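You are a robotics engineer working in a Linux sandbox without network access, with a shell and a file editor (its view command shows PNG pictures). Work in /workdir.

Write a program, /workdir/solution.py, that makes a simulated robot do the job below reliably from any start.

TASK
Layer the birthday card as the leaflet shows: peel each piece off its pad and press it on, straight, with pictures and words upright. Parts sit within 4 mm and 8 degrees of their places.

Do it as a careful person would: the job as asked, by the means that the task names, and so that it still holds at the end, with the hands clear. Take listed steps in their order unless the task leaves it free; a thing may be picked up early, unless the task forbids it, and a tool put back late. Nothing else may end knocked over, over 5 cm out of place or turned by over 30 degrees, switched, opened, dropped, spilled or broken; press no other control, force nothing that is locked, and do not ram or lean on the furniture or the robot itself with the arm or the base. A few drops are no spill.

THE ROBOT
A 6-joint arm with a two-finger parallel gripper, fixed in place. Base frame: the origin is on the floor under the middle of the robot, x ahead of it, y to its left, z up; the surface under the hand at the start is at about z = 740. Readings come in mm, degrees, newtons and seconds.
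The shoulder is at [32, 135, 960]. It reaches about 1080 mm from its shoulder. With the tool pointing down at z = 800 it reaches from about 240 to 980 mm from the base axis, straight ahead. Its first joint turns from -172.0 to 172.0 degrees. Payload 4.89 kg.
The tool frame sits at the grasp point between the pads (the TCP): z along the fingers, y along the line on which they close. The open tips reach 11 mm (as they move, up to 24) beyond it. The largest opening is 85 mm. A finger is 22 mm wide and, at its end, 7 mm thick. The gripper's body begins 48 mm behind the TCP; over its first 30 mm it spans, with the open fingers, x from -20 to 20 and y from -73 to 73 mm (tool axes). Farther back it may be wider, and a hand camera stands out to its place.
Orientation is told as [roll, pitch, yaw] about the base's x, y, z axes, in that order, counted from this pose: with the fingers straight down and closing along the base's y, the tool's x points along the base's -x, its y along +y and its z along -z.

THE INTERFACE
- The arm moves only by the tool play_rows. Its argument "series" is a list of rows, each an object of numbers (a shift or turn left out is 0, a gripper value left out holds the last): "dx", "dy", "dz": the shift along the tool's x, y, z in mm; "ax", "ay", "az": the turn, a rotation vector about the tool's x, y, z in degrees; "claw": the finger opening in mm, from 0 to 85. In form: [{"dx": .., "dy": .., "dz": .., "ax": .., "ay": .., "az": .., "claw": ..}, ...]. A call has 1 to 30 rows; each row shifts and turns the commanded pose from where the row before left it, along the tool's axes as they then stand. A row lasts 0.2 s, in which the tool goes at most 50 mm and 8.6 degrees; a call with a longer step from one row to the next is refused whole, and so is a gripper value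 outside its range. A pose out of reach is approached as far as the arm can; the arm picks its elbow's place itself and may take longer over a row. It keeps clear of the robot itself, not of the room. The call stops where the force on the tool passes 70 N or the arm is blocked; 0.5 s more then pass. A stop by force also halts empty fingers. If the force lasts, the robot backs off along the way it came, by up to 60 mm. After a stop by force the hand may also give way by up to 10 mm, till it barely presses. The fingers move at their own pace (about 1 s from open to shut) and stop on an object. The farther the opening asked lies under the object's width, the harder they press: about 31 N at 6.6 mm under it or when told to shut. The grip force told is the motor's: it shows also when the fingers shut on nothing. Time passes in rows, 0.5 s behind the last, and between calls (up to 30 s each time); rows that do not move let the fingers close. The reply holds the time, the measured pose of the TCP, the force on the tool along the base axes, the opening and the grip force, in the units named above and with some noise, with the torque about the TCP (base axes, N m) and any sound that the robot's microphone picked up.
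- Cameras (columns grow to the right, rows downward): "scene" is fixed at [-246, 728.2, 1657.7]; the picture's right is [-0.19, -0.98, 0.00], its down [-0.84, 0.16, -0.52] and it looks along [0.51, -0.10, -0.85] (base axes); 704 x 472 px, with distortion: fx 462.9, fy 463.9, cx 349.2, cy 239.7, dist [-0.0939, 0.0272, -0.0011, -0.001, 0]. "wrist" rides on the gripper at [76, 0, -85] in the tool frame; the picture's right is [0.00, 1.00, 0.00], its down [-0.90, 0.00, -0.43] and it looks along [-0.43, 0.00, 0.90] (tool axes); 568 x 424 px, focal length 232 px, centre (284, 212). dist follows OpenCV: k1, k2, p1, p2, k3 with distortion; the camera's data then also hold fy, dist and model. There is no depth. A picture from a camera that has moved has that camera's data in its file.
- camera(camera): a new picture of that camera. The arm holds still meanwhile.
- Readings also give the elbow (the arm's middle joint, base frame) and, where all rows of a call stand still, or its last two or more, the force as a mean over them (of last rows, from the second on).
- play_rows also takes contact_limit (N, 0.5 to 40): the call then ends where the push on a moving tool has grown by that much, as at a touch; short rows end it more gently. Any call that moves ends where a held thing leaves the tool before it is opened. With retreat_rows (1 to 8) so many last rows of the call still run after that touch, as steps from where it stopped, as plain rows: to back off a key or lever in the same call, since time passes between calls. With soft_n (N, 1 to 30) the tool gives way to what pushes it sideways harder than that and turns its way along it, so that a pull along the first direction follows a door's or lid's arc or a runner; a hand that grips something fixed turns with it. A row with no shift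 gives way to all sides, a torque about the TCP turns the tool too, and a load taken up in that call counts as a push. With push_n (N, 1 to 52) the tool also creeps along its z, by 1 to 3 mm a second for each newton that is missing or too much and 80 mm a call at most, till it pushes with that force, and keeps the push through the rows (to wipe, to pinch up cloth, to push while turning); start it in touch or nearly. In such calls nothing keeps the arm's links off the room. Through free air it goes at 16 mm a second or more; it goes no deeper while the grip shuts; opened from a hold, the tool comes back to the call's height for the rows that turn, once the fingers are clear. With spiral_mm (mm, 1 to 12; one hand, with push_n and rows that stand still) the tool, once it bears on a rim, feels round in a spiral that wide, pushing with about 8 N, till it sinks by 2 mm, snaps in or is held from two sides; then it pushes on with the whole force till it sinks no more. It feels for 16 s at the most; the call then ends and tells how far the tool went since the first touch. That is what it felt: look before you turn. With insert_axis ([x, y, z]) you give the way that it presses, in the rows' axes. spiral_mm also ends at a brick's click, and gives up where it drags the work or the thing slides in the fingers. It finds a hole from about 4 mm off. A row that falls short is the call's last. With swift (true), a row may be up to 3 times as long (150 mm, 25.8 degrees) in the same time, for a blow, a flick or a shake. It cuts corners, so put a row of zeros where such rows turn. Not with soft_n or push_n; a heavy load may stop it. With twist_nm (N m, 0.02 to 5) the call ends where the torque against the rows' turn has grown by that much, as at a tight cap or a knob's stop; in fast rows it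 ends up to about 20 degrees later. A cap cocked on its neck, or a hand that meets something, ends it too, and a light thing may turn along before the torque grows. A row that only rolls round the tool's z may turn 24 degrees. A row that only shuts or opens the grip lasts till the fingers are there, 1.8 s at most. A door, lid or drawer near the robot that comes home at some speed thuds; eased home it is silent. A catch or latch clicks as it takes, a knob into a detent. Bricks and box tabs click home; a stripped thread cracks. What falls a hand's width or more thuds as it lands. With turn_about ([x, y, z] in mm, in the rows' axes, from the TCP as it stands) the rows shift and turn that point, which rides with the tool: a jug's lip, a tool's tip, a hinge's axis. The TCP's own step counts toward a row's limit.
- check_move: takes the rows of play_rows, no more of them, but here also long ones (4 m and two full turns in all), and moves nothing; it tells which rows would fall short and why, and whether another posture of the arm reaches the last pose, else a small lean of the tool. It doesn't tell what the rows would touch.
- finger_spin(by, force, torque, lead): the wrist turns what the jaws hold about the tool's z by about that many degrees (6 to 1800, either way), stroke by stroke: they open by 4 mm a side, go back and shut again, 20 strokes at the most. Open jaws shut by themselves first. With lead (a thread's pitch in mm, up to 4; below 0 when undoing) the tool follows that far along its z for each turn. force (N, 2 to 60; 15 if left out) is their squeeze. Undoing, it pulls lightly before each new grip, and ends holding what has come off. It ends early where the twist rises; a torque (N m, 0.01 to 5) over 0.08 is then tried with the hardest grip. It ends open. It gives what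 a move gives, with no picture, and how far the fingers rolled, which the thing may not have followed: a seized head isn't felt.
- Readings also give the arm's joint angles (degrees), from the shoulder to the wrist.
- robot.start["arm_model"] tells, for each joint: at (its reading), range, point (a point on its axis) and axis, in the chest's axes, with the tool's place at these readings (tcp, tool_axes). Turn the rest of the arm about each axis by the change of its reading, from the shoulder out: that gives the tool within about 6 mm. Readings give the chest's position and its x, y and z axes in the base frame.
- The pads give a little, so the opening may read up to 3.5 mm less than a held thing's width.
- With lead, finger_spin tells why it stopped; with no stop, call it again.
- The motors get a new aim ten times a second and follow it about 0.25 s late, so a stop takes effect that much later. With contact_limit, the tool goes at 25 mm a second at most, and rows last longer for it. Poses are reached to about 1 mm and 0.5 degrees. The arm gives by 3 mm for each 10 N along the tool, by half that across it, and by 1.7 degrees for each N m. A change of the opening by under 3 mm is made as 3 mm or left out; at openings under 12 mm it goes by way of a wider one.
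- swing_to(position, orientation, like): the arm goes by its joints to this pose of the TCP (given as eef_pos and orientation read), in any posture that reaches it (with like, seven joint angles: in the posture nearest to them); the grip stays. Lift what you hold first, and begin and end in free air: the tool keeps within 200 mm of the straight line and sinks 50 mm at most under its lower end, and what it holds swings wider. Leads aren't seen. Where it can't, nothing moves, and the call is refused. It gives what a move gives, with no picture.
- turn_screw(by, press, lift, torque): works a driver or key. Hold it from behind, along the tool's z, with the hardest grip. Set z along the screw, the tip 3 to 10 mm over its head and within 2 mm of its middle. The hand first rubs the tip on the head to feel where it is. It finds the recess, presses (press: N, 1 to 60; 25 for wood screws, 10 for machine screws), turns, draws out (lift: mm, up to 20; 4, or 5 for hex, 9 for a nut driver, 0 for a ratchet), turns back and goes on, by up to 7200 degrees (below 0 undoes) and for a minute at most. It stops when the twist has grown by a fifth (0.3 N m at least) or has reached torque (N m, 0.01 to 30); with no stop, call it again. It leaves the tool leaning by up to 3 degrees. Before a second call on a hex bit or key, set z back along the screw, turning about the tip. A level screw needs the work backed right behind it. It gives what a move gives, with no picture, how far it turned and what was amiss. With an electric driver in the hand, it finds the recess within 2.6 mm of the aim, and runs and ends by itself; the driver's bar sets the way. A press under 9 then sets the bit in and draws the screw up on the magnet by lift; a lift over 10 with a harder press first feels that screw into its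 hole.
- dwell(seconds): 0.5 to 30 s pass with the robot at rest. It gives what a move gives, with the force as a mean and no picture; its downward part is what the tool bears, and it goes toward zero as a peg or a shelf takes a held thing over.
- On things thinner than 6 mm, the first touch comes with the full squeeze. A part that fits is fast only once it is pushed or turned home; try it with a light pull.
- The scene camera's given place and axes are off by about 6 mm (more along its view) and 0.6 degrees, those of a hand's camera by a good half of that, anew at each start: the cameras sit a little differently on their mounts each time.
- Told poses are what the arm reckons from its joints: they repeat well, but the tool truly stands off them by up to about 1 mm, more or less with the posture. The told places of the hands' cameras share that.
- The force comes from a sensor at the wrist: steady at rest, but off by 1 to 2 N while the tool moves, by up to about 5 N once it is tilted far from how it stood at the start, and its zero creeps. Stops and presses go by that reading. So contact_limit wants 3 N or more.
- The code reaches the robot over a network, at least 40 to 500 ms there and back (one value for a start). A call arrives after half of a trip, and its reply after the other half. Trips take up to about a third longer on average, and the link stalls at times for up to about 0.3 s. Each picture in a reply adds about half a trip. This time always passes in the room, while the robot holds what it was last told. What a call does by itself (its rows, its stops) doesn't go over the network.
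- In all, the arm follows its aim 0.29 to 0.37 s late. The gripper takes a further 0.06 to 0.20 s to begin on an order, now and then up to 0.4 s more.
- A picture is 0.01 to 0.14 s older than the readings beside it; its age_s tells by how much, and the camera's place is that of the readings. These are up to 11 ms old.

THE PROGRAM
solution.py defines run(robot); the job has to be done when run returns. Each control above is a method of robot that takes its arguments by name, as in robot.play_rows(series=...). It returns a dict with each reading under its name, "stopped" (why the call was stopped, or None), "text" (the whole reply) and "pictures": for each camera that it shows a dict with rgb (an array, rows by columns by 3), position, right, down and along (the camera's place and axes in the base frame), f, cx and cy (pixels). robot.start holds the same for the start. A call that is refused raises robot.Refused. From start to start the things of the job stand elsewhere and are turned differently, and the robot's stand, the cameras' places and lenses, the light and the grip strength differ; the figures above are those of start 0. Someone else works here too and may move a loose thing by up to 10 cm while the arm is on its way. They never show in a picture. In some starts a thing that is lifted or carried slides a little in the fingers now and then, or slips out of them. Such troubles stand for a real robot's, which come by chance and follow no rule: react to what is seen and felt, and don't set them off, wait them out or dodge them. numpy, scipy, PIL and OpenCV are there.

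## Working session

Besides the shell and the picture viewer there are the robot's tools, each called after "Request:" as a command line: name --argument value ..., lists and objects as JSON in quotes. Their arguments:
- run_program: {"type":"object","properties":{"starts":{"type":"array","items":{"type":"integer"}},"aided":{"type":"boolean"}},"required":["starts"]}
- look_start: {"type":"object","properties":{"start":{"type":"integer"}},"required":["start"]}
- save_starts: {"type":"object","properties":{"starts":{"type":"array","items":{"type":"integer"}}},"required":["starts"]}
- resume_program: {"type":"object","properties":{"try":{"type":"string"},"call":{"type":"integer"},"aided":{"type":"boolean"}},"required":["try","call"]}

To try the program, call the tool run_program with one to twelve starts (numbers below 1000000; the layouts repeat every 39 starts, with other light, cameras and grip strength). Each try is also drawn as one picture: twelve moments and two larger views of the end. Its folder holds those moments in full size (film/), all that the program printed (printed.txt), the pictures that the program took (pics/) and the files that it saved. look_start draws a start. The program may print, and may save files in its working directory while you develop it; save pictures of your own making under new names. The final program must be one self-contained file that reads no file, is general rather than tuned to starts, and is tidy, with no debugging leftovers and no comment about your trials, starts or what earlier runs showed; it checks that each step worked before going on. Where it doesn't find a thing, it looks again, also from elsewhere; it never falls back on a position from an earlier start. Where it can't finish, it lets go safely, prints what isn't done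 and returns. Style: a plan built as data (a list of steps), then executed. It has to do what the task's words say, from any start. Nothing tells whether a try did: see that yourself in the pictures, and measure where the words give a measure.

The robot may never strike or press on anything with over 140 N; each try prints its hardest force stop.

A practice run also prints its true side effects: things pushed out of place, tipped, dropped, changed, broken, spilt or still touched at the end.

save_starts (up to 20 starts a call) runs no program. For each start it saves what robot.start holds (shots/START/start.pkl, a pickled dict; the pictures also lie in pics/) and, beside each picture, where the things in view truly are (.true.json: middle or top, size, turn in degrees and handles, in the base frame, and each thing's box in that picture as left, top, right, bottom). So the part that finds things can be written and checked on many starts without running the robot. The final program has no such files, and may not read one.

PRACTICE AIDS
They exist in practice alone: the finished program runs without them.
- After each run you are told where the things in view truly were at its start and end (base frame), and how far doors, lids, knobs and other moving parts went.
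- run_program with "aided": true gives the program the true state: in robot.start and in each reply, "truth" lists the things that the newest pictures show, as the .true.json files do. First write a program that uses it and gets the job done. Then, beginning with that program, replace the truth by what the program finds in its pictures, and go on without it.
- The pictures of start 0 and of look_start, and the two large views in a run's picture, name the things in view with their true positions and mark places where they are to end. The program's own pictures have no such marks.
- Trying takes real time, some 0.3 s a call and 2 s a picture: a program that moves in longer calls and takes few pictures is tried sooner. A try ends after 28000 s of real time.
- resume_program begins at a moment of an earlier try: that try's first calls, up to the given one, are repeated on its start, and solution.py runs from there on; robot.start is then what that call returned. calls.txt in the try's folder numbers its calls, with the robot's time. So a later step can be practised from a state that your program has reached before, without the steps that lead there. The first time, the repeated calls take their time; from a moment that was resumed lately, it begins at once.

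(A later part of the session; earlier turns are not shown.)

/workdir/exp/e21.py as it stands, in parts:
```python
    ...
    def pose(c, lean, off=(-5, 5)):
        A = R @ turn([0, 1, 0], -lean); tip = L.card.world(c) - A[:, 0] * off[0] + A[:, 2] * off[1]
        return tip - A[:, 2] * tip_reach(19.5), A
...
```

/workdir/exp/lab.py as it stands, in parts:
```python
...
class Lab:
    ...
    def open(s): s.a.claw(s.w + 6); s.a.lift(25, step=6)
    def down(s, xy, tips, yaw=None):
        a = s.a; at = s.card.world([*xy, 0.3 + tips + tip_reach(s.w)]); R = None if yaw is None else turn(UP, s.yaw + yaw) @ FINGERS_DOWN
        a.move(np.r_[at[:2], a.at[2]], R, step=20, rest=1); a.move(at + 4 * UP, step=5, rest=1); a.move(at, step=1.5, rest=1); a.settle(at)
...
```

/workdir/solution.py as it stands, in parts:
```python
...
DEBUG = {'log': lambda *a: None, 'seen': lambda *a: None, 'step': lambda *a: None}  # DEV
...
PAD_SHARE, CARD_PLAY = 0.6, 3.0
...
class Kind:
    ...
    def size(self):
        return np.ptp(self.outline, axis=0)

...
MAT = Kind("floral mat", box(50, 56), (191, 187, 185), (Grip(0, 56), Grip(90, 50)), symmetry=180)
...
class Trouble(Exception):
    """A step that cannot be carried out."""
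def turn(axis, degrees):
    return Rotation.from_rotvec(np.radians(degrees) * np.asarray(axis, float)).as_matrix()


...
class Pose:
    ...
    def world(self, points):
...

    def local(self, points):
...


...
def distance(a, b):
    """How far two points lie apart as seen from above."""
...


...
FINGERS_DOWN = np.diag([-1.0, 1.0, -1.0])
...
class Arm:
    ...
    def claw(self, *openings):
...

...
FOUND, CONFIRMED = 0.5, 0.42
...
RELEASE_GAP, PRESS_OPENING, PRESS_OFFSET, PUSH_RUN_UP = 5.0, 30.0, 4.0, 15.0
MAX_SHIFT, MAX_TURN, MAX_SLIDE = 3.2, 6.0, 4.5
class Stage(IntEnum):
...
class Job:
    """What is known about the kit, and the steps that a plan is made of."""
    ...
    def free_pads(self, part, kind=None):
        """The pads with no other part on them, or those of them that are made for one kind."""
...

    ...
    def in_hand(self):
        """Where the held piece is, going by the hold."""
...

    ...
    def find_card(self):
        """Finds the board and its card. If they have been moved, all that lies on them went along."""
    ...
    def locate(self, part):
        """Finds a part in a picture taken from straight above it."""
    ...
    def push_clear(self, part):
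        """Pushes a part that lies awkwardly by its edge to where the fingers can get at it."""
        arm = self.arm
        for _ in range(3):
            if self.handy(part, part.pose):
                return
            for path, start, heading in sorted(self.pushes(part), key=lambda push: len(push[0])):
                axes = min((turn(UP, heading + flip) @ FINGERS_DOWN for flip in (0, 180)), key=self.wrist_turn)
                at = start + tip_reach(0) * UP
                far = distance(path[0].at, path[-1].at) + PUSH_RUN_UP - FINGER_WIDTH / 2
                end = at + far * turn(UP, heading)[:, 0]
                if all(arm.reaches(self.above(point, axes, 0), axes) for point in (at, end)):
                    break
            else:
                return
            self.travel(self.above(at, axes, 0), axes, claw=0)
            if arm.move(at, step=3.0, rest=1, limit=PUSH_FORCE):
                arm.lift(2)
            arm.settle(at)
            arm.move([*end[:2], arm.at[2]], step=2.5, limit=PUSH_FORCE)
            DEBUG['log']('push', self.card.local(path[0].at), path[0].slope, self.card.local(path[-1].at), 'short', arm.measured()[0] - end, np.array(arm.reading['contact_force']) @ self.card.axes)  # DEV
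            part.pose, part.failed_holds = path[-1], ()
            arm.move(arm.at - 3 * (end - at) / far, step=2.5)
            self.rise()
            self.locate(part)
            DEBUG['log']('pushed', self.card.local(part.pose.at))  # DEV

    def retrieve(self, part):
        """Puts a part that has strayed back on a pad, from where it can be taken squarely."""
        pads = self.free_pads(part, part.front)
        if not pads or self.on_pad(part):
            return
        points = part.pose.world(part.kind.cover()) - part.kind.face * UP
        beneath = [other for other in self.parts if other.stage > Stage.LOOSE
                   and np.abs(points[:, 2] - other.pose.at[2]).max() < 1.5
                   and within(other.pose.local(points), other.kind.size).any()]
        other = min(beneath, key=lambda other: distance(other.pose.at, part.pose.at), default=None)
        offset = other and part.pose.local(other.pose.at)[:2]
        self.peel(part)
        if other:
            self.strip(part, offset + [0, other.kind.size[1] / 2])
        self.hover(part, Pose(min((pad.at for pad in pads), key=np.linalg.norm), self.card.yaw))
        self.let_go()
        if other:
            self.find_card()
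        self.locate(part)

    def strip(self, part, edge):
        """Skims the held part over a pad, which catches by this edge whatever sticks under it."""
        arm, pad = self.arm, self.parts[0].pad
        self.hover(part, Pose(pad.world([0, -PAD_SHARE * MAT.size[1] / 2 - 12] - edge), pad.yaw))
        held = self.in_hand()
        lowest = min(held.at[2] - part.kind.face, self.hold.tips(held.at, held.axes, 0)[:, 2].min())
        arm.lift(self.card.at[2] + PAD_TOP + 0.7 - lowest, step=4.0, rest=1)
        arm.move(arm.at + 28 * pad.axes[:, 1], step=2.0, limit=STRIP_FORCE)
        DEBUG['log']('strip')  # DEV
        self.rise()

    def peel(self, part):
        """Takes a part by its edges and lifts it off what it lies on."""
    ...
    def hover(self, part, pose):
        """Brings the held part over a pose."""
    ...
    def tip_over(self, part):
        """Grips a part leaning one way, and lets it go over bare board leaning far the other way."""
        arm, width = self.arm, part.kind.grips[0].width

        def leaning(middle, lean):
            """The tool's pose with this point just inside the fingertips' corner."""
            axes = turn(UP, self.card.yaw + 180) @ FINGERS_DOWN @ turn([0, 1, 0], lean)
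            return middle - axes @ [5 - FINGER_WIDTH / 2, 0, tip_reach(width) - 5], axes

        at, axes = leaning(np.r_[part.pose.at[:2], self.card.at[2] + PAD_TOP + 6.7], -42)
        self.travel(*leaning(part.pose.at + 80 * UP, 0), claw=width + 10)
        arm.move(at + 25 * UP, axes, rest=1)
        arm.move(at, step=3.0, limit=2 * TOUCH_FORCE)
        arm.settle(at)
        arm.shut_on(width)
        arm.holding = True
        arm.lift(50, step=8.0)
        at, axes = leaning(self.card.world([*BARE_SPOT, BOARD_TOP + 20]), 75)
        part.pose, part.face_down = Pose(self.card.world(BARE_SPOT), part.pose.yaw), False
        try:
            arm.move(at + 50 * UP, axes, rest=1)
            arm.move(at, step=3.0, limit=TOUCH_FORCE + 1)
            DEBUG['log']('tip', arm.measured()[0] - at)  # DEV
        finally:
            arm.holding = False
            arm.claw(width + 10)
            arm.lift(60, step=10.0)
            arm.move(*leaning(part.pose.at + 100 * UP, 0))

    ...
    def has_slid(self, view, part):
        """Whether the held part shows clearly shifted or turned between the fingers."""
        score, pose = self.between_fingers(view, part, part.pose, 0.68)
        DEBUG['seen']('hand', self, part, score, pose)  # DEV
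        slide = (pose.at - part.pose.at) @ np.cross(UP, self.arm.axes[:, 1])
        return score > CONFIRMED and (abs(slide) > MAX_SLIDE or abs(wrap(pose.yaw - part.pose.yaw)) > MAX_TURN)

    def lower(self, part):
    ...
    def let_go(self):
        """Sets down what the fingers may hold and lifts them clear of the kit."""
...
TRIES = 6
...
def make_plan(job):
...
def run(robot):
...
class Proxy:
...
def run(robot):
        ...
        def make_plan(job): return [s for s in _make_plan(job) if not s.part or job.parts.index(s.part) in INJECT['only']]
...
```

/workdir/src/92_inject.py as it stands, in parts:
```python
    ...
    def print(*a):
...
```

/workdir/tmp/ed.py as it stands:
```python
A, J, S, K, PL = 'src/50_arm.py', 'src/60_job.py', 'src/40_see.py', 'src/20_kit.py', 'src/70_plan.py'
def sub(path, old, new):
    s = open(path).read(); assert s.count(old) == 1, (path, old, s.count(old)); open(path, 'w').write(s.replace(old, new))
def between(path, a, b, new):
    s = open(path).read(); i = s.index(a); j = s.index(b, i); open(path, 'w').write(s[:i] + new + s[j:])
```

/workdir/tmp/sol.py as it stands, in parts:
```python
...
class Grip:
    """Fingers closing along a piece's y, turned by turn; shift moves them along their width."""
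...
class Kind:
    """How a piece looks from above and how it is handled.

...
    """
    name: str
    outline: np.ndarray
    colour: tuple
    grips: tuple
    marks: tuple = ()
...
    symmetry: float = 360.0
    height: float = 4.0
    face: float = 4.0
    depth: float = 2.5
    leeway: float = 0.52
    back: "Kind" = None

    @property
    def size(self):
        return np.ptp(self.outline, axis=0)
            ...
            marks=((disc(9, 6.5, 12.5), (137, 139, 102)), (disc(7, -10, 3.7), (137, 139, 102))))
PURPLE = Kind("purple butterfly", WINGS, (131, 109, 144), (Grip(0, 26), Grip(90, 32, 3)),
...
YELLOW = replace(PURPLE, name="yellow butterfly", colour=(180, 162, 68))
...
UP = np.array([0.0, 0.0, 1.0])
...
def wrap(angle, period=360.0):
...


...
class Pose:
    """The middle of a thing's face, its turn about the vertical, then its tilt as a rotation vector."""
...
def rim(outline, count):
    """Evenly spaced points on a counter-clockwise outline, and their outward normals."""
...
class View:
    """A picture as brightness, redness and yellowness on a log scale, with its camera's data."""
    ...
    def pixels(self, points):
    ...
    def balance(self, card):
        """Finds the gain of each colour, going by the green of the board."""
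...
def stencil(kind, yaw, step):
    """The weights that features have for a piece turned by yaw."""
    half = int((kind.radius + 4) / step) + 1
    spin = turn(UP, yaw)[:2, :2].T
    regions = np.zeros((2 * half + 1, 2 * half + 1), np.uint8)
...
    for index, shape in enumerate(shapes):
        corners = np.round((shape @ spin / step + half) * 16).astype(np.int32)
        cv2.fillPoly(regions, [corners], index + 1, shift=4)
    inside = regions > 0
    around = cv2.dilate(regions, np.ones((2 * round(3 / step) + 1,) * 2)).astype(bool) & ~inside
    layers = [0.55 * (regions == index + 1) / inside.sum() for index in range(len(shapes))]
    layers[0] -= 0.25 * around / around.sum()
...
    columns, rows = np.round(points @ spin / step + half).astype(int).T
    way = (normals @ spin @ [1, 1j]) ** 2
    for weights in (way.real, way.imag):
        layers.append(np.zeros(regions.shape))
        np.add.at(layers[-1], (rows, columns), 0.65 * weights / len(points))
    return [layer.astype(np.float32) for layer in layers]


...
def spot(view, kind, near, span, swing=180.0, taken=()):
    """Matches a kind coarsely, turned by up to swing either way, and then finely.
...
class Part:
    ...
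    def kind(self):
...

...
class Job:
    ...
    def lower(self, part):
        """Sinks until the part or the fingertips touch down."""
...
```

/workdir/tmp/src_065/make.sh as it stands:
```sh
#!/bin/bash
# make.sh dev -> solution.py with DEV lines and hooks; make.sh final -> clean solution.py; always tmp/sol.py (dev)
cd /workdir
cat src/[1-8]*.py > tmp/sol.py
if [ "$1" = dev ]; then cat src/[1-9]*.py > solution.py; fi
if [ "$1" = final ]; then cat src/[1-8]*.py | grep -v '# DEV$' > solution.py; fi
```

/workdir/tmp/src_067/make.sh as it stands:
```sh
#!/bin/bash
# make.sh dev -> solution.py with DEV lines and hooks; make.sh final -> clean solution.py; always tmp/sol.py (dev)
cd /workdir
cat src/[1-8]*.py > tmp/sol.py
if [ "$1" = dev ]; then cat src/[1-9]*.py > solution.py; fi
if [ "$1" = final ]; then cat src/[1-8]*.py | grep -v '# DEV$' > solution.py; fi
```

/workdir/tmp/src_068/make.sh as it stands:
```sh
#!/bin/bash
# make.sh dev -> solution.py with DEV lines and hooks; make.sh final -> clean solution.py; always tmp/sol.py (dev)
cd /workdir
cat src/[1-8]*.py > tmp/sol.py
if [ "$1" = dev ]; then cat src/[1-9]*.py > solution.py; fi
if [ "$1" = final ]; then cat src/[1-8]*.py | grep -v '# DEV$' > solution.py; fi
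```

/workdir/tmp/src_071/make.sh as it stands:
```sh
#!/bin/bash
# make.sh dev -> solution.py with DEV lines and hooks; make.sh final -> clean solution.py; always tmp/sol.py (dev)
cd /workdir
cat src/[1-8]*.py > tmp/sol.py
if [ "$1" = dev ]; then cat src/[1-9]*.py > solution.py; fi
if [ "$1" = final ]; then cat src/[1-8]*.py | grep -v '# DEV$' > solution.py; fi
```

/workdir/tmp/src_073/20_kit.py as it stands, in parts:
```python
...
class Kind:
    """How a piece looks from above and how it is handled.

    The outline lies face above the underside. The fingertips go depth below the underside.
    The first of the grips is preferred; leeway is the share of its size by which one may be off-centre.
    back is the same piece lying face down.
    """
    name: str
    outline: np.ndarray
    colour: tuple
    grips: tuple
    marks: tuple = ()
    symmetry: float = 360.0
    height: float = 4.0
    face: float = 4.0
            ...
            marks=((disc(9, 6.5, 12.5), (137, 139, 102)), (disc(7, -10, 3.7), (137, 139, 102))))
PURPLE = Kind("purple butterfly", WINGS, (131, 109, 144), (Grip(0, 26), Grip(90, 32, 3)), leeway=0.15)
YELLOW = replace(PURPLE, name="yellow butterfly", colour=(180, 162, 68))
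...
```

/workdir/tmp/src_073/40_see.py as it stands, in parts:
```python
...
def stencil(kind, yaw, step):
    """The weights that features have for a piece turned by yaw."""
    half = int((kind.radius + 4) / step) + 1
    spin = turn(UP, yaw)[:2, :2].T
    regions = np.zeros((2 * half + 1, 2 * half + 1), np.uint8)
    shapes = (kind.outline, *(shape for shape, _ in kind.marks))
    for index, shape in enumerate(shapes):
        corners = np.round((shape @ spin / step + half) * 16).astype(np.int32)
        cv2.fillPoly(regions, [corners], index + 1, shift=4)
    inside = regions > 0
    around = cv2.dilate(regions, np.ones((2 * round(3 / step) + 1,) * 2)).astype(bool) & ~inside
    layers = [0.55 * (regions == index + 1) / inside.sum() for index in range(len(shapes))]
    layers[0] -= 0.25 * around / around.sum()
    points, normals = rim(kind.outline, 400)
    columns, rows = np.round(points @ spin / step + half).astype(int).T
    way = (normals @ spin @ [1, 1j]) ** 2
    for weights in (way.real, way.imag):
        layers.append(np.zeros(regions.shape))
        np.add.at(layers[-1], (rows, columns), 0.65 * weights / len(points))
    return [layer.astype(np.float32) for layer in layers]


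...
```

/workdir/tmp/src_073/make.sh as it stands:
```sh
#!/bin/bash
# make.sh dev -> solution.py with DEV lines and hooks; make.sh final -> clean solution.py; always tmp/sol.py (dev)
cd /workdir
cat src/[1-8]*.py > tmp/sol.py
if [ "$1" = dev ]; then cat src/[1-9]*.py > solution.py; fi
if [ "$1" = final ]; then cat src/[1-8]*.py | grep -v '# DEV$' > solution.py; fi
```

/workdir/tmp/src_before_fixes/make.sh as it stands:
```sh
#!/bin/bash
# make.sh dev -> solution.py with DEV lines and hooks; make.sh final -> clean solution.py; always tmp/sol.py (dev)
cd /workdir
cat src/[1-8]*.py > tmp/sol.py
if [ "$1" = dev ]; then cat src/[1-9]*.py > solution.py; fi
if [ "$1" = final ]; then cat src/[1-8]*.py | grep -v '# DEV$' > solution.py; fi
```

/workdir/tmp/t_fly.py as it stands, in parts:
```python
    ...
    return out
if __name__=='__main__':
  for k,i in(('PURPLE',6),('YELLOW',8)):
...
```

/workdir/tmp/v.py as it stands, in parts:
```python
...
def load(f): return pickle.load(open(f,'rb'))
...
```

```bash
cd /workdir && python3 - <<'E'
import sys; sys.path.insert(0,'tmp')
from ed import *
sub(S,"    shapes = (kind.outline, *(shape for shape, _ in kind.marks))","    shapes = (kind.fill * kind.outline, *(shape for shape, _ in kind.marks))")
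sub(S,"    points, normals = rim(kind.outline, 400)","    points, normals = rim(shapes[0], 400)")
sub(K,"""    symmetry: float = 360.0
""","""    fill: float = 1.0
    symmetry: float = 360.0
""")
sub(K,"""(Grip(0, 26), Grip(90, 32, 3)), leeway=0.15)""","""(Grip(0, 26), Grip(90, 32, 3)),
              fill=0.92, leeway=0.15)""")
sub(K,"""    The outline lies face above the underside. The fingertips go depth below the underside.
    The first of the grips is preferred; leeway is the share of its size by which one may be off-centre.
    back is the same piece lying face down.
""","""    marks: patches of other colours, each an outline and a colour.
    fill: the share of the outline's size that the colour fills; the rest is a border.
    face: how high the outline lies above the underside.
    depth: how far the fingertips go below the underside.
    leeway: the share of its size by which a grip may be off-centre. The first grip is preferred.
    back: the same piece lying face down.
""")
E
src/make.sh dev; cat > tmp/t_fly2.py <<'E'
import sys; sys.path.insert(0,'tmp')
from sol import *
from v import load,glob
from multiprocessing import Pool
def f(a):
    fn,k,shade=a; kind=globals()[k]; d=load(fn)
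    if not d['truth'] or d['pic']['rgb'].shape[1]!=568: return
    v=View(d['pic'],True); v.mount=d['mount']; card=Pose(*d['card']); v.balance(card)
    T=[t for t in d['truth'] if k.lower() in t['name']]
    if not T or T[0]['tilt']>2 or np.linalg.norm(v.pixels(np.array(T[0]['centre']))-[284,170])>90: return
    if shade<1: v.last_row=420; v.gain=v.gain*shade
    out=[]
    for fill in (1,.92):
        s,p=spot(v,replace(kind,fill=fill),Pose(np.array(T[0]['centre'])+2.5*UP,card.yaw),(20,20),180 if shade==1 else 25); out.append([s,*((p.at-T[0]['centre'])@card.axes)[:2],wrap(p.yaw-T[0]['yaw'])])
    if '073_start54/04' in fn: print(fn,np.round(out,1).tolist())
    return out
if __name__=='__main__':
  for k,i in(('PURPLE',6),('YELLOW',8)):
   for st,sh in((f'locate_{i}',1),(f'carry_{i}',.68),(f'release_{i}',.85),(f'press_{i}',.9),('survey',1)):
    R=np.array([r for r in Pool(2).map(f,[(x,k,sh) for x in sorted(glob.glob(f'runs/0[67]*/*_{st}.pkl'))]) if r]); print(k,st,len(R))
    for j in range(2 if len(R) else 0): print('  score',R[:,j,0].min().round(2),R[:,j].mean(0).round(2),'sd',R[:,j,1:].std(0).round(2),'max',np.abs(R[:,j,1:]).max(0).round(1))
E
python3 tmp/t_fly2.py
```

```text
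runs/073_start54/043_locate_6.pkl [[0.7, 0.5, 2.5, -1.5], [0.8, 0.5, 2.0, -0.1]]
runs/073_start54/044_locate_6.pkl [[0.7, 0.5, 2.0, -0.1], [0.8, 0.5, 2.0, -0.1]]
PURPLE locate_6 91
  score 0.08 [ 0.71 -0.44  0.67  0.37] sd [ 3.33  1.7  16.92] max [ 22.   14.9 133.3]
  score 0.07 [ 0.7  -0.16  0.68  3.49] sd [ 3.25  1.06 21.01] max [ 21.1   6.5 147.9]
runs/073_start54/040_carry_6.pkl [[0.6, 0.5, 1.5, -0.1], [0.8, 1.0, 1.5, -0.1]]
PURPLE carry_6 39
  score 0.57 [ 0.62 -0.65  0.21 -0.19] sd [0.93 0.71 0.74] max [2.5 1.5 1.7]
  score 0.68 [0.75 0.09 0.37 0.6 ] sd [0.89 0.62 0.79] max [1.5 1.5 1.7]
PURPLE release_6 50
  score 0.63 [ 0.67 -0.57  0.23 -0.28] sd [0.93 0.72 0.59] max [2.5 2.  1.7]
  score 0.76 [ 0.8  -0.09  0.4   0.16] sd [0.86 0.72 0.71] max [2.  2.  1.7]
PURPLE press_6 75
  score 0.47 [ 0.51 -0.19  0.37 -0.31] sd [0.83 0.67 0.84] max [2.  1.5 2.3]
  score 0.57 [ 0.62  0.04  0.42 -0.35] sd [0.82 0.65 0.68] max [2.  1.5 1.7]
PURPLE survey 58
  score 0.71 [ 0.76  0.17 -0.1  -0.  ] sd [0.99 0.81 0.1 ] max [2.  2.  0.2]
  score 0.64 [ 0.68 -0.38  0.7  -0.43] sd [1.2  0.85 1.18] max [2.5 2.  1.6]
YELLOW locate_8 66
  score 0.65 [0.85 0.05 0.36 0.04] sd [0.94 0.63 0.4 ] max [2.  2.  1.3]
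  score 0.63 [ 0.76  0.07  0.13 -0.03] sd [1.   0.64 0.64] max [2.  1.5 2.2]
YELLOW carry_8 38
  score 0.63 [0.77 0.28 0.43 0.03] sd [0.93 0.78 0.44] max [2.5 2.  1.5]
  score 0.72 [ 0.81  0.09  0.16 -0.16] sd [0.94 0.67 0.61] max [2.5 1.5 1.6]
YELLOW release_8 43
  score 0.78 [ 0.81 -0.14  0.41 -0.22] sd [0.84 0.7  0.44] max [1.5 2.  1.5]
  score 0.78 [ 0.89 -0.09  0.21  0.02] sd [0.83 0.69 0.41] max [1.5 2.  1.2]
YELLOW press_8 84
  score 0.6 [ 0.64  0.21  0.45 -0.17] sd [0.81 0.73 0.51] max [1.5 2.  1.5]
  score 0.64 [ 0.7   0.03  0.3  -0.41] sd [0.84 0.71 0.53] max [1.5 2.  1.5]
YELLOW survey 58
  score 0.75 [0.79 0.16 0.09 0.07] sd [0.95 0.94 0.32] max [2.  2.5 1.4]
  score 0.68 [0.72 0.79 0.57 1.13] sd [0.99 0.91 0.58] max [2.5 2.5 1.6]
```

```bash
cd /workdir && sed -i 's/for fill in (1,.92)/for fill in (1,.96,.92)/; s/range(2 if/range(3 if/; /073_start54/d; s/if r\]); print(k,st/if r and r[0][0]>.3]); print(k,st/' tmp/t_fly2.py && python3 tmp/t_fly2.py
```

```text
PURPLE locate_6 89
  score 0.34 [ 0.72  0.04  0.47 -0.09] sd [0.95 0.71 0.58] max [2.  2.5 1.7]
  score 0.36 [0.71 0.42 0.78 0.2 ] sd [0.94 0.72 0.66] max [2.5 2.5 3.3]
  score 0.4 [0.72 0.3  0.56 0.35] sd [0.97 0.71 1.12] max [2.5 2.  2.7]
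PURPLE carry_6 39
  score 0.57 [ 0.62 -0.65  0.21 -0.19] sd [0.93 0.71 0.74] max [2.5 1.5 1.7]
  score 0.61 [0.68 0.17 0.67 0.45] sd [0.9  0.74 0.7 ] max [2.  2.  1.7]
  score 0.68 [0.75 0.09 0.37 0.6 ] sd [0.89 0.62 0.79] max [1.5 1.5 1.7]
PURPLE release_6 50
  score 0.63 [ 0.67 -0.57  0.23 -0.28] sd [0.93 0.72 0.59] max [2.5 2.  1.7]
  score 0.68 [ 0.72 -0.27  0.47  0.1 ] sd [0.97 0.76 0.55] max [2.5 2.  1.5]
  score 0.76 [ 0.8  -0.09  0.4   0.16] sd [0.86 0.72 0.71] max [2.  2.  1.7]
PURPLE press_6 75
  score 0.47 [ 0.51 -0.19  0.37 -0.31] sd [0.83 0.67 0.84] max [2.  1.5 2.3]
  score 0.52 [0.56 0.21 0.63 0.33] sd [0.84 0.63 0.73] max [2.  2.  1.7]
  score 0.57 [ 0.62  0.04  0.42 -0.35] sd [0.82 0.65 0.68] max [2.  1.5 1.7]
PURPLE survey 58
  score 0.71 [ 0.76  0.17 -0.1  -0.  ] sd [0.99 0.81 0.1 ] max [2.  2.  0.2]
  score 0.68 [ 0.7  -0.01  0.26 -0.  ] sd [1.05 0.8  0.1 ] max [2.5 1.5 0.2]
  score 0.64 [ 0.68 -0.38  0.7  -0.43] sd [1.2  0.85 1.18] max [2.5 2.  1.6]
YELLOW locate_8 66
  score 0.65 [0.85 0.05 0.36 0.04] sd [0.94 0.63 0.4 ] max [2.  2.  1.3]
  score 0.65 [0.81 0.15 0.35 0.04] sd [0.95 0.66 0.56] max [2.  2.  2.7]
  score 0.63 [ 0.76  0.07  0.13 -0.03] sd [1.   0.64 0.64] max [2.  1.5 2.2]
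YELLOW carry_8 38
  score 0.63 [0.77 0.28 0.43 0.03] sd [0.93 0.78 0.44] max [2.5 2.  1.5]
  score 0.71 [0.83 0.26 0.29 0.03] sd [0.94 0.73 0.27] max [2.5 1.5 0.9]
  score 0.72 [ 0.81  0.09  0.16 -0.16] sd [0.94 0.67 0.61] max [2.5 1.5 1.6]
YELLOW release_8 43
  score 0.78 [ 0.81 -0.14  0.41 -0.22] sd [0.84 0.7  0.44] max [1.5 2.  1.5]
  score 0.82 [ 0.88 -0.05  0.28 -0.01] sd [0.85 0.68 0.48] max [1.5 2.  1.2]
  score 0.78 [ 0.89 -0.09  0.21  0.02] sd [0.83 0.69 0.41] max [1.5 2.  1.2]
YELLOW press_8 84
  score 0.6 [ 0.64  0.21  0.45 -0.17] sd [0.81 0.73 0.51] max [1.5 2.  1.5]
  score 0.65 [ 0.7   0.15  0.36 -0.22] sd [0.81 0.72 0.52] max [1.5 2.  1.5]
  score 0.64 [ 0.7   0.03  0.3  -0.41] sd [0.84 0.71 0.53] max [1.5 2.  1.5]
YELLOW survey 58
  score 0.75 [0.79 0.16 0.09 0.07] sd [0.95 0.94 0.32] max [2.  2.5 1.4]
  score 0.72 [0.76 0.61 0.38 0.3 ] sd [0.98 0.95 0.6 ] max [2.5 2.  1.6]
  score 0.68 [0.72 0.79 0.57 1.13] sd [0.99 0.91 0.58] max [2.5 2.5 1.6]
```

```bash
cd /workdir && src/make.sh final && wc -l solution.py && awk 'length>110{print FILENAME": "FNR": "length}' solution.py; grep -n "DEBUG\|DEV\|truth\|open(\|pickle\|import " solution.py; python3 -m pyflakes solution.py 2>&1 | head; python3 - <<'E'
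import ast,re,collections
s=open('/workdir/solution.py').read(); t=ast.parse(s)
words=collections.Counter(re.findall(r'[A-Za-z_]\w*',s))
names=set()
for n in ast.walk(t):
    if isinstance(n,(ast.FunctionDef,ast.ClassDef)): names.add(n.name)
    if isinstance(n,ast.Name) and isinstance(n.ctx,ast.Store): names.add(n.id)
    if isinstance(n,ast.arg): names.add(n.arg)
    if isinstance(n,ast.alias): names.add(n.asname or n.name)
print('once',[n for n in names if words[n]<2])
for f in ast.walk(t):
    if isinstance(f,ast.FunctionDef):
        st={n.id for n in ast.walk(f) if isinstance(n,ast.Name) and isinstance(n.ctx,ast.Store)}|{a.arg for a in f.args.args}; ld={n.id for n in ast.walk(f) if isinstance(n,ast.Name) and isinstance(n.ctx,ast.Load)}
        if st-ld-{'_','self'}: print(f.name,st-ld)
E
grep -n "#" solution.py; sed -n '/^# The plan/,$p' solution.py
```

```text
1409 solution.py
solution.py: 1051: 111
solution.py: 1211: 111
2:from collections import Counter
3:from collections.abc import Callable
4:from copy import copy
5:from dataclasses import dataclass, replace
6:from enum import IntEnum
7:from functools import cached_property
8:from itertools import product
10:import cv2
11:import numpy as np
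12:from scipy.optimize import least_squares, linprog
13:from scipy.spatial.transform import Rotation
969:            return self.reopen()
978:    def reopen(self):
1324:        self.reopen()
1332:            self.reopen()
python3.13: No module named pyflakes
once ['run', '__str__']
15:# The kit. Lengths are in mm; x runs to the card's right and y to its top.
21:# Levels, counted from the card's face.
24:# A leaning hand has room to pick up near the first of these places and to let go at the second.
114:# The leaflet's steps: the piece, the middle of its place on the card and the level it lies on.
124:# Geometry.
198:# Pictures.
467:# The arm.
606:# The job.
723:    # What lies where.
777:    # Moving and looking.
876:    # The steps.
1350:# The plan.
# The plan.

TRIES = 6


@dataclass(frozen=True)
class Step:
    """An action of the job; one on a part is due until the part is at the stage that it serves."""
    action: Callable
    part: Part = None
    serves: Stage = None

    @property
    def due(self):
        return self.part is not None and self.part.stage < self.serves


def make_plan(job):
    laying = (Job.locate, Job.push_clear, Job.turn_up, Job.retrieve,
              Job.peel, Job.carry, Job.lower, Job.release)
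    fixing = (Job.inspect, Job.press, Job.confirm)
    plan = [Step(Job.find_card), Step(Job.calibrate), Step(Job.survey)]
    for part in job.parts:
        plan += [Step(action, part, Stage.LAID) for action in laying]
        plan += [Step(action, part, Stage.PRESSED) for action in fixing]
    return plan + [Step(Job.review, part, Stage.DONE) for part in job.parts]


def execute(job, plan):
    """Takes the steps in order. Goes back to the first one that is due if a part needs doing again."""
    index, failures = 0, Counter()
    while index < len(plan):
        step, part = plan[index], plan[index].part
        try:
            step.action(job, *([part] if part else []))
            index += 1
        except (Trouble, job.robot.Refused) as trouble:
            print(f"{step.action.__name__} failed on {part or 'the kit'}: {trouble}")
            if part:
                part.stage = Stage.LOOSE
            failures[part] += 1
            if failures[part] == TRIES:
                return
            job.let_go()
            index = 0
        if part:
            first = next((i for i, other in enumerate(plan) if other.due), len(plan))
            if first > index or first < len(plan) and plan[first].part is not part:
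                index = first


def run(robot):
    job = Job(robot)
    try:
        execute(job, make_plan(job))
        job.withdraw()
    except (Trouble, robot.Refused) as trouble:
        print(f"The hand could not get clear: {trouble}")
    left = [str(part) for part in job.parts if part.stage < Stage.PRESSED]
    print("Not done: " + "; ".join(left) if left else "The card is finished.")
```

```bash
cd /workdir && python3 - <<'E'
import sys; sys.path.insert(0,'tmp')
from ed import *
between(PL,"def execute(job, plan):","def run(robot):",'''def first_due(plan):
    return next((index for index, step in enumerate(plan) if step.due), len(plan))


def successor(plan, index):
    """The step after this one, or the first that is due if that serves another part or stage."""
    step, first = plan[index], first_due(plan)
    under_way = first <= index and (plan[first].part, plan[first].serves) == (step.part, step.serves)
    return index + 1 if under_way or not step.part else first


def execute(job, plan):
    """Takes the steps in order. A part whose step fails is begun again, a few times at the most."""
    index, failures = 0, Counter()
    while index < len(plan) and TRIES not in failures.values():
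        step, part = plan[index], plan[index].part
        try:
            DEBUG['step'](job, step)  # DEV
            step.action(job, *([part] if part else []))
            index = successor(plan, index)
        except (Trouble, job.robot.Refused) as trouble:
            print(f"{step.action.__name__} failed on {part or 'the kit'}: {trouble}")
            DEBUG['log']('fail', trouble)  # DEV
            failures[part] += 1
            if part:
                part.stage = Stage.LOOSE
            job.let_go()
            index = first_due(plan) if part else 0


''')
sub(J,"""        arm.holding = False
        for _ in range(5):
            arm.claw(hold.width + RELEASE_GAP)""","""        arm.holding, part.stage = False, Stage.LAID
        for _ in range(5):
            arm.claw(hold.width + RELEASE_GAP)""")
sub(J,"""                axes = min((turn(UP, heading + flip) @ FINGERS_DOWN for flip in (0, 180)), key=self.wrist_turn)
""","""                turns = [turn(UP, heading + flip) @ FINGERS_DOWN for flip in (0, 180)]
                axes = min(turns, key=self.wrist_turn)
""")
sub(J,"""        return score > CONFIRMED and (abs(slide) > MAX_SLIDE or abs(wrap(pose.yaw - part.pose.yaw)) > MAX_TURN)
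""","""        twist = wrap(pose.yaw - part.pose.yaw)
        return score > CONFIRMED and (abs(slide) > MAX_SLIDE or abs(twist) > MAX_TURN)
""")
between(J,"        other = min(beneath, key=","        held = self.in_hand()\n        lowest",'''        other = min(beneath, key=lambda other: distance(other.pose.at, part.pose.at), default=None)
        catch = other and next(iter(self.free_pads(part, MAT)), None)
        edge = other and part.pose.local(other.pose.at)[:2] + [0, other.kind.size[1] / 2]
        self.peel(part)
        if catch:
            self.strip(part, catch, edge)
        self.hover(part, Pose(min((pad.at for pad in pads), key=np.linalg.norm), self.card.yaw))
        self.let_go()
        if catch:
            self.find_card()
        self.locate(part)

    def strip(self, part, pad, edge):
        """Skims the held part over a mat's pad, which catches by this edge whatever sticks under it."""
        arm = self.arm
        self.hover(part, Pose(pad.world([0, -PAD_SHARE * MAT.size[1] / 2 - 12] - edge), pad.yaw))
''')
E
src/make.sh final; awk 'length>110{print FILENAME": "FNR": "length}' solution.py; cat > tmp/t_plan.py <<'E'
import sys; sys.path.insert(0,'.')
from solution import *
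import solution
class R:
    class Refused(Exception): pass
    start=dict(orientation=[0,0,0],eef_pos=[0,0,0])
def sim(events):
    job=Job(R); trace=[]; job.let_go=lambda: None
    def mk(name):
        def f(job,part=None):
            i=part and job.parts.index(part); trace.append(f'{name}{"" if i is None else i}')
            if name=='release': part.stage=Stage.LAID
            if name=='confirm': part.stage=Stage.PRESSED
            if name=='review': part.stage=Stage.DONE
            e=events.get((name,i))
            if e:
                x=e.pop(0)
                if x=='fail': raise Trouble('x')
                for k in x: job.parts[k].stage=Stage.LAID
        f.__name__=name; return f
    plan=[replace(s,action=mk(s.action.__name__)) for s in make_plan(job)]
    execute(job,plan); return trace,[int(p.stage) for p in job.parts]
t,s=sim({}); print(len(t),s)
t,s=sim({('review',13):[[13]],('review',6):[[2,5,6]]}); print(t[157:],s)
t,s=sim({('calibrate',None):['fail'],('carry',0):['fail'],('locate',1):[[1]],('retrieve',2):[[0]],('press',2):['fail']*6}); print(t[:62],s)
E
python3 tmp/t_plan.py
```

```text
171 [3, 3, 3, 3, 3, 3, 3, 3, 3, 3, 3, 3, 3, 3]
['review0', 'review1', 'review2', 'review3', 'review4', 'review5', 'review6', 'inspect2', 'press2', 'confirm2', 'inspect5', 'press5', 'confirm5', 'inspect6', 'press6', 'confirm6', 'review2', 'review5', 'review6', 'review7', 'review8', 'review9', 'review10', 'review11', 'review12', 'review13', 'inspect13', 'press13', 'confirm13', 'review13'] [3, 3, 3, 3, 3, 3, 3, 3, 3, 3, 3, 3, 3, 3]
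calibrate failed on the kit: x
carry failed on the floral mat for (56, 12): x
press failed on the floral mat for (-56, 12): x
press failed on the floral mat for (-56, 12): x
press failed on the floral mat for (-56, 12): x
press failed on the floral mat for (-56, 12): x
press failed on the floral mat for (-56, 12): x
press failed on the floral mat for (-56, 12): x
['find_card', 'calibrate', 'find_card', 'calibrate', 'survey', 'locate0', 'push_clear0', 'turn_up0', 'retrieve0', 'peel0', 'carry0', 'locate0', 'push_clear0', 'turn_up0', 'retrieve0', 'peel0', 'carry0', 'lower0', 'release0', 'inspect0', 'press0', 'confirm0', 'locate1', 'inspect1', 'press1', 'confirm1', 'locate2', 'push_clear2', 'turn_up2', 'retrieve2', 'inspect0', 'press0', 'confirm0', 'locate2', 'push_clear2', 'turn_up2', 'retrieve2', 'peel2', 'carry2', 'lower2', 'release2', 'inspect2', 'press2', 'locate2', 'push_clear2', 'turn_up2', 'retrieve2', 'peel2', 'carry2', 'lower2', 'release2', 'inspect2', 'press2', 'locate2', 'push_clear2', 'turn_up2', 'retrieve2', 'peel2', 'carry2', 'lower2', 'release2', 'inspect2'] [2, 2, 0, 0, 0, 0, 0, 0, 0, 0, 0, 0, 0, 0]
```

```bash
cd /workdir; rm -rf tmp/src_final1; cp -r src tmp/src_final1; cp solution.py tmp/final1.py; md5sum solution.py; ls runs/073_start50 | grep -v pkl; ls runs/073_start50/film runs/073_start50/pics | head -24
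```

```text
8114148e5d865e9d08b18921131558b7  solution.py
calls.txt
film
film.png
log.txt
pics
printed.txt
solution.py
runs/073_start50/film:
00_0s.png
01_19s.png
02_71s.png
03_93s.png
04_117s.png
05_167s.png
06_207s.png
07_286s.png
08_353s.png
09_440s.png
10_611s.png
11_649s.png

runs/073_start50/pics:
000_scene.json
000_scene.png
000_wrist.json
000_wrist.png
001_scene.json
001_scene.png
003_wrist.json
003_wrist.png
006_wrist.json
```

Request:
run_program --starts '[1003,1010,1017,1024,1031,1038]'

```text
start 1003: the program ran to its end; ended at 585 s after 409 calls; force stops 0; side effects: none; picture: runs/080_start1003/film.png
truly, at the start (base frame, mm): floral mat middle [110.0, 753.0, 766.0], turned -45.0 degrees; dandelion tile middle [180.0, 824.0, 766.0], turned -45.0 degrees; floral mat middle [52.0, 811.0, 766.0], turned -45.0 degrees; dandelion tile middle [122.0, 882.0, 766.0], turned -45.0 degrees; floral mat middle [-6.0, 869.0, 766.0], turned -45.0 degrees; dandelion tile middle [64.0, 940.0, 766.0], turned -45.0 degrees; mug topper middle [484.0, 520.0, 766.0], turned -45.0 degrees; purple butterfly topper middle [428.0, 576.0, 766.0], turned -45.0 degrees; yellow butterfly topper middle [541.0, 463.0, 766.0], turned -45.0 degrees; champagne foil strip middle [293.0, 795.0, 766.0], turned -45.0 degrees; sentiment strip middle [400.0, 689.0, 766.0], turned -45.0 degrees; paper rose middle [357.0, 506.0, 769.0], turned -45.0 degrees; paper rose middle [400.0, 463.0, 769.0], turned -45.0 degrees; resin bow middle [456.0, 407.0, 768.0], turned -45.0 degrees; penciled card blank middle [244.0, 640.0, 760.0], turned -45.0 degrees; card making board middle [283.0, 679.0, 752.0], turned -45.0 degrees
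truly, at the end (base frame, mm): floral mat middle [292.0, 609.0, 763.0], turned -45.0 degrees; dandelion tile middle [291.0, 610.0, 767.0], turned -45.0 degrees; floral mat middle [251.0, 650.0, 763.0], turned -46.0 degrees; dandelion tile middle [252.0, 649.0, 767.0], turned -46.0 degrees; floral mat middle [212.0, 689.0, 763.0], turned -45.0 degrees; dandelion tile middle [212.0, 688.0, 767.0], turned -45.0 degrees; mug topper middle [252.0, 649.0, 771.0], turned -46.0 degrees; purple butterfly topper middle [208.0, 684.0, 771.0], turned -45.0 degrees; yellow butterfly topper middle [287.0, 605.0, 771.0], turned -45.0 degrees; champagne foil strip middle [215.0, 611.0, 763.0], turned -45.0 degrees; sentiment strip middle [215.0, 611.0, 767.0], turned -45.0 degrees; paper rose middle [162.0, 662.0, 765.0], turned -44.0 degrees; paper rose middle [267.0, 559.0, 765.0], turned -46.0 degrees; resin bow middle [281.0, 678.0, 765.0], turned -45.0 degrees; penciled card blank middle [244.0, 641.0, 760.0], turned -45.0 degrees; card making board middle [283.0, 679.0, 752.0], turned -45.0 degrees
The card is finished.

start 1010: the program ran to its end; ended at 624 s after 403 calls; force stops 0; side effects: none; picture: runs/080_start1010/film.png
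truly, at the start (base frame, mm): floral mat middle [560.0, 455.0, 766.0], turned -90.0 degrees; dandelion tile middle [660.0, 455.0, 766.0], turned -90.0 degrees; floral mat middle [560.0, 537.0, 766.0], turned -90.0 degrees; dandelion tile middle [660.0, 537.0, 766.0], turned -90.0 degrees; floral mat middle [560.0, 619.0, 766.0], turned -90.0 degrees; dandelion tile middle [660.0, 619.0, 766.0], turned -90.0 degrees; mug topper middle [660.0, 25.0, 766.0], turned -90.0 degrees; purple butterfly topper middle [660.0, 105.0, 766.0], turned -90.0 degrees; yellow butterfly topper middle [660.0, -55.0, 766.0], turned -90.0 degrees; champagne foil strip middle [720.0, 355.0, 766.0], turned -90.0 degrees; sentiment strip middle [720.0, 205.0, 766.0], turned -90.0 degrees; paper rose middle [560.0, 105.0, 769.0], turned -90.0 degrees; paper rose middle [560.0, 45.0, 769.0], turned -90.0 degrees; resin bow middle [560.0, -35.0, 768.0], turned -90.0 degrees; penciled card blank middle [575.0, 280.0, 760.0], turned -90.0 degrees; card making board middle [630.0, 280.0, 752.0], turned -90.0 degrees
truly, at the end (base frame, mm): floral mat middle [587.0, 224.0, 763.0], turned -90.0 degrees; dandelion tile middle [588.0, 224.0, 767.0], turned -90.0 degrees; floral mat middle [587.0, 280.0, 763.0], turned -90.0 degrees; dandelion tile middle [588.0, 281.0, 767.0], turned -90.0 degrees; floral mat middle [587.0, 337.0, 763.0], turned -90.0 degrees; dandelion tile middle [587.0, 337.0, 767.0], turned -90.0 degrees; mug topper middle [588.0, 281.0, 771.0], turned -90.0 degrees; purple butterfly topper middle [582.0, 337.0, 771.0], turned -89.0 degrees; yellow butterfly topper middle [581.0, 225.0, 771.0], turned -91.0 degrees; champagne foil strip middle [534.0, 280.0, 763.0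], turned -90.0 degrees; sentiment strip middle [534.0, 281.0, 767.0], turned -90.0 degrees; paper rose middle [534.0, 354.0, 765.0], turned -90.0 degrees; paper rose middle [534.0, 208.0, 765.0], turned -91.0 degrees; resin bow middle [626.0, 281.0, 765.0], turned -90.0 degrees; penciled card blank middle [575.0, 280.0, 760.0], turned -90.0 degrees; card making board middle [630.0, 280.0, 752.0], turned -90.0 degrees
The card is finished.

start 1017: the program ran to its end; ended at 659 s after 398 calls; force stops 0; side effects: none; picture: runs/080_start1017/film.png
truly, at the start (base frame, mm): floral mat middle [110.0, 753.0, 766.0], turned -45.0 degrees; dandelion tile middle [180.0, 824.0, 766.0], turned -45.0 degrees; floral mat middle [52.0, 811.0, 766.0], turned -45.0 degrees; dandelion tile middle [122.0, 882.0, 766.0], turned -45.0 degrees; floral mat middle [-6.0, 869.0, 766.0], turned -45.0 degrees; dandelion tile middle [64.0, 940.0, 766.0], turned -45.0 degrees; mug topper middle [484.0, 520.0, 766.0], turned -45.0 degrees; purple butterfly topper middle [428.0, 576.0, 766.0], turned -45.0 degrees; yellow butterfly topper middle [541.0, 463.0, 766.0], turned -45.0 degrees; champagne foil strip middle [293.0, 795.0, 766.0], turned -45.0 degrees; sentiment strip middle [400.0, 689.0, 766.0], turned -45.0 degrees; paper rose middle [357.0, 506.0, 769.0], turned -45.0 degrees; paper rose middle [400.0, 463.0, 769.0], turned -45.0 degrees; resin bow middle [456.0, 407.0, 768.0], turned -45.0 degrees; penciled card blank middle [244.0, 640.0, 760.0], turned -45.0 degrees; card making board middle [283.0, 679.0, 752.0], turned -45.0 degrees
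truly, at the end (base frame, mm): floral mat middle [292.0, 609.0, 763.0], turned -45.0 degrees; dandelion tile middle [292.0, 610.0, 767.0], turned -45.0 degrees; floral mat middle [253.0, 650.0, 763.0], turned -45.0 degrees; dandelion tile middle [252.0, 649.0, 767.0], turned -45.0 degrees; floral mat middle [213.0, 689.0, 763.0], turned -45.0 degrees; dandelion tile middle [213.0, 688.0, 767.0], turned -45.0 degrees; mug topper middle [252.0, 649.0, 771.0], turned -46.0 degrees; purple butterfly topper middle [209.0, 684.0, 771.0], turned -45.0 degrees; yellow butterfly topper middle [287.0, 605.0, 771.0], turned -45.0 degrees; champagne foil strip middle [215.0, 612.0, 763.0], turned -45.0 degrees; sentiment strip middle [215.0, 612.0, 767.0], turned -44.0 degrees; paper rose middle [164.0, 662.0, 765.0], turned -45.0 degrees; paper rose middle [266.0, 560.0, 765.0], turned -44.0 degrees; resin bow middle [281.0, 678.0, 765.0], turned -45.0 degrees; penciled card blank middle [243.0, 640.0, 760.0], turned -45.0 degrees; card making board middle [283.0, 679.0, 752.0], turned -45.0 degrees
The card is finished.

start 1024: the program ran to its end; ended at 722 s after 452 calls; force stops 0; side effects: none; picture: runs/080_start1024/film.png
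truly, at the start (base frame, mm): floral mat middle [216.0, 788.0, 766.0], turned -45.0 degrees; dandelion tile middle [286.0, 859.0, 766.0], turned -45.0 degrees; floral mat middle [158.0, 846.0, 766.0], turned -45.0 degrees; dandelion tile middle [228.0, 917.0, 766.0], turned -45.0 degrees; floral mat middle [100.0, 904.0, 766.0], turned -45.0 degrees; dandelion tile middle [170.0, 975.0, 766.0], turned -45.0 degrees; mug topper middle [590.0, 555.0, 766.0], turned -45.0 degrees; purple butterfly topper middle [534.0, 612.0, 766.0], turned -45.0 degrees; yellow butterfly topper middle [647.0, 499.0, 766.0], turned -45.0 degrees; champagne foil strip middle [400.0, 831.0, 766.0], turned -45.0 degrees; sentiment strip middle [506.0, 725.0, 766.0], turned -45.0 degrees; paper rose middle [463.0, 541.0, 769.0], turned -45.0 degrees; paper rose middle [506.0, 499.0, 769.0], turned -45.0 degrees; resin bow middle [562.0, 442.0, 768.0], turned -45.0 degrees
truly, at the end (base frame, mm): floral mat middle [398.0, 644.0, 763.0], turned -45.0 degrees; dandelion tile middle [398.0, 644.0, 767.0], turned -45.0 degrees; floral mat middle [359.0, 683.0, 763.0], turned -45.0 degrees; dandelion tile middle [359.0, 683.0, 767.0], turned -45.0 degrees; floral mat middle [318.0, 723.0, 763.0], turned -45.0 degrees; mug topper middle [358.0, 683.0, 771.0], turned -46.0 degrees; yellow butterfly topper middle [394.0, 639.0, 771.0], turned -45.0 degrees; champagne foil strip middle [321.0, 645.0, 763.0], turned -45.0 degrees; sentiment strip middle [321.0, 646.0, 767.0], turned -45.0 degrees; paper rose middle [373.0, 593.0, 765.0], turned -45.0 degrees; resin bow middle [386.0, 713.0, 765.0], turned -45.0 degrees; penciled card blank middle [350.0, 675.0, 760.0], turned -45.0 degrees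; card making board middle [389.0, 714.0, 752.0], turned -45.0 degrees; birthday card leaflet middle [590.0, 919.0, 873.0], turned -46.0 degrees
The card is finished.

start 1031: the program ran to its end; ended at 559 s after 403 calls; force stops 0; side effects: none; picture: runs/080_start1031/film.png
truly, at the start (base frame, mm): floral mat middle [74.0, 788.0, 766.0], turned -45.0 degrees; dandelion tile middle [145.0, 859.0, 766.0], turned -45.0 degrees; floral mat middle [16.0, 846.0, 766.0], turned -45.0 degrees; dandelion tile middle [87.0, 917.0, 766.0], turned -45.0 degrees; floral mat middle [-42.0, 904.0, 766.0], turned -45.0 degrees; dandelion tile middle [29.0, 975.0, 766.0], turned -45.0 degrees; mug topper middle [449.0, 555.0, 766.0], turned -45.0 degrees; purple butterfly topper middle [392.0, 612.0, 766.0], turned -45.0 degrees; yellow butterfly topper middle [506.0, 499.0, 766.0], turned -45.0 degrees; champagne foil strip middle [258.0, 831.0, 766.0], turned -45.0 degrees; sentiment strip middle [364.0, 725.0, 766.0], turned -45.0 degrees; paper rose middle [322.0, 541.0, 769.0], turned -45.0 degrees; paper rose middle [364.0, 499.0, 769.0], turned -45.0 degrees; resin bow middle [421.0, 442.0, 768.0], turned -45.0 degrees; penciled card blank middle [209.0, 675.0, 760.0], turned -45.0 degrees
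truly, at the end (base frame, mm): floral mat middle [257.0, 645.0, 763.0], turned -45.0 degrees; dandelion tile middle [257.0, 645.0, 767.0], turned -45.0 degrees; floral mat middle [217.0, 684.0, 763.0], turned -45.0 degrees; dandelion tile middle [217.0, 685.0, 767.0], turned -45.0 degrees; floral mat middle [177.0, 724.0, 763.0], turned -45.0 degrees; mug topper middle [217.0, 685.0, 771.0], turned -46.0 degrees; yellow butterfly topper middle [253.0, 641.0, 771.0], turned -45.0 degrees; champagne foil strip middle [180.0, 647.0, 763.0], turned -45.0 degrees; sentiment strip middle [180.0, 647.0, 767.0], turned -45.0 degrees; paper rose middle [232.0, 596.0, 765.0], turned -45.0 degrees; resin bow middle [244.0, 713.0, 765.0], turned -45.0 degrees; penciled card blank middle [208.0, 676.0, 760.0], turned -45.0 degrees; card making board middle [247.0, 714.0, 752.0], turned -45.0 degrees; birthday card leaflet middle [462.0, 906.0, 873.0], turned -44.0 degrees
The card is finished.

start 1038: the program ran to its end; ended at 787 s after 548 calls; force stops 0; side effects: none; picture: runs/080_start1038/film.png
truly, at the start (base frame, mm): floral mat middle [110.0, 753.0, 766.0], turned -45.0 degrees; dandelion tile middle [180.0, 824.0, 766.0], turned -45.0 degrees; floral mat middle [52.0, 811.0, 766.0], turned -45.0 degrees; dandelion tile middle [122.0, 882.0, 766.0], turned -45.0 degrees; floral mat middle [-6.0, 869.0, 766.0], turned -45.0 degrees; dandelion tile middle [64.0, 940.0, 766.0], turned -45.0 degrees; mug topper middle [484.0, 520.0, 766.0], turned -45.0 degrees; purple butterfly topper middle [428.0, 576.0, 766.0], turned -45.0 degrees; yellow butterfly topper middle [541.0, 463.0, 766.0], turned -45.0 degrees; champagne foil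 strip middle [293.0, 795.0, 766.0], turned -45.0 degrees; sentiment strip middle [400.0, 689.0, 766.0], turned -45.0 degrees; paper rose middle [357.0, 506.0, 769.0], turned -45.0 degrees; paper rose middle [400.0, 463.0, 769.0], turned -45.0 degrees; resin bow middle [456.0, 407.0, 768.0], turned -45.0 degrees
truly, at the end (base frame, mm): floral mat middle [291.0, 608.0, 763.0], turned -45.0 degrees; dandelion tile middle [291.0, 608.0, 767.0], turned -45.0 degrees; floral mat middle [251.0, 648.0, 763.0], turned -45.0 degrees; dandelion tile middle [251.0, 648.0, 767.0], turned -45.0 degrees; floral mat middle [212.0, 688.0, 763.0], turned -45.0 degrees; dandelion tile middle [211.0, 688.0, 767.0], turned -45.0 degrees; mug topper middle [251.0, 648.0, 771.0], turned -46.0 degrees; purple butterfly topper middle [207.0, 684.0, 771.0], turned -44.0 degrees; yellow butterfly topper middle [287.0, 604.0, 771.0], turned -45.0 degrees; champagne foil strip middle [214.0, 610.0, 763.0], turned -45.0 degrees; sentiment strip middle [214.0, 611.0, 767.0], turned -45.0 degrees; paper rose middle [163.0, 662.0, 765.0], turned 100.0 degrees; paper rose middle [264.0, 559.0, 765.0], turned -45.0 degrees; resin bow middle [280.0, 675.0, 765.0], turned -46.0 degrees; penciled card blank middle [243.0, 640.0, 760.0], turned -45.0 degrees; card making board middle [283.0, 679.0, 752.0], turned -45.0 degrees
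carry failed on the floral mat for (-56, 12): it slipped out of the fingers
carry failed on the dandelion tile for (-56, 12): it slipped out of the fingers
carry failed on the rose for (-73, -41): it slipped out of the fingers
The card is finished.
```

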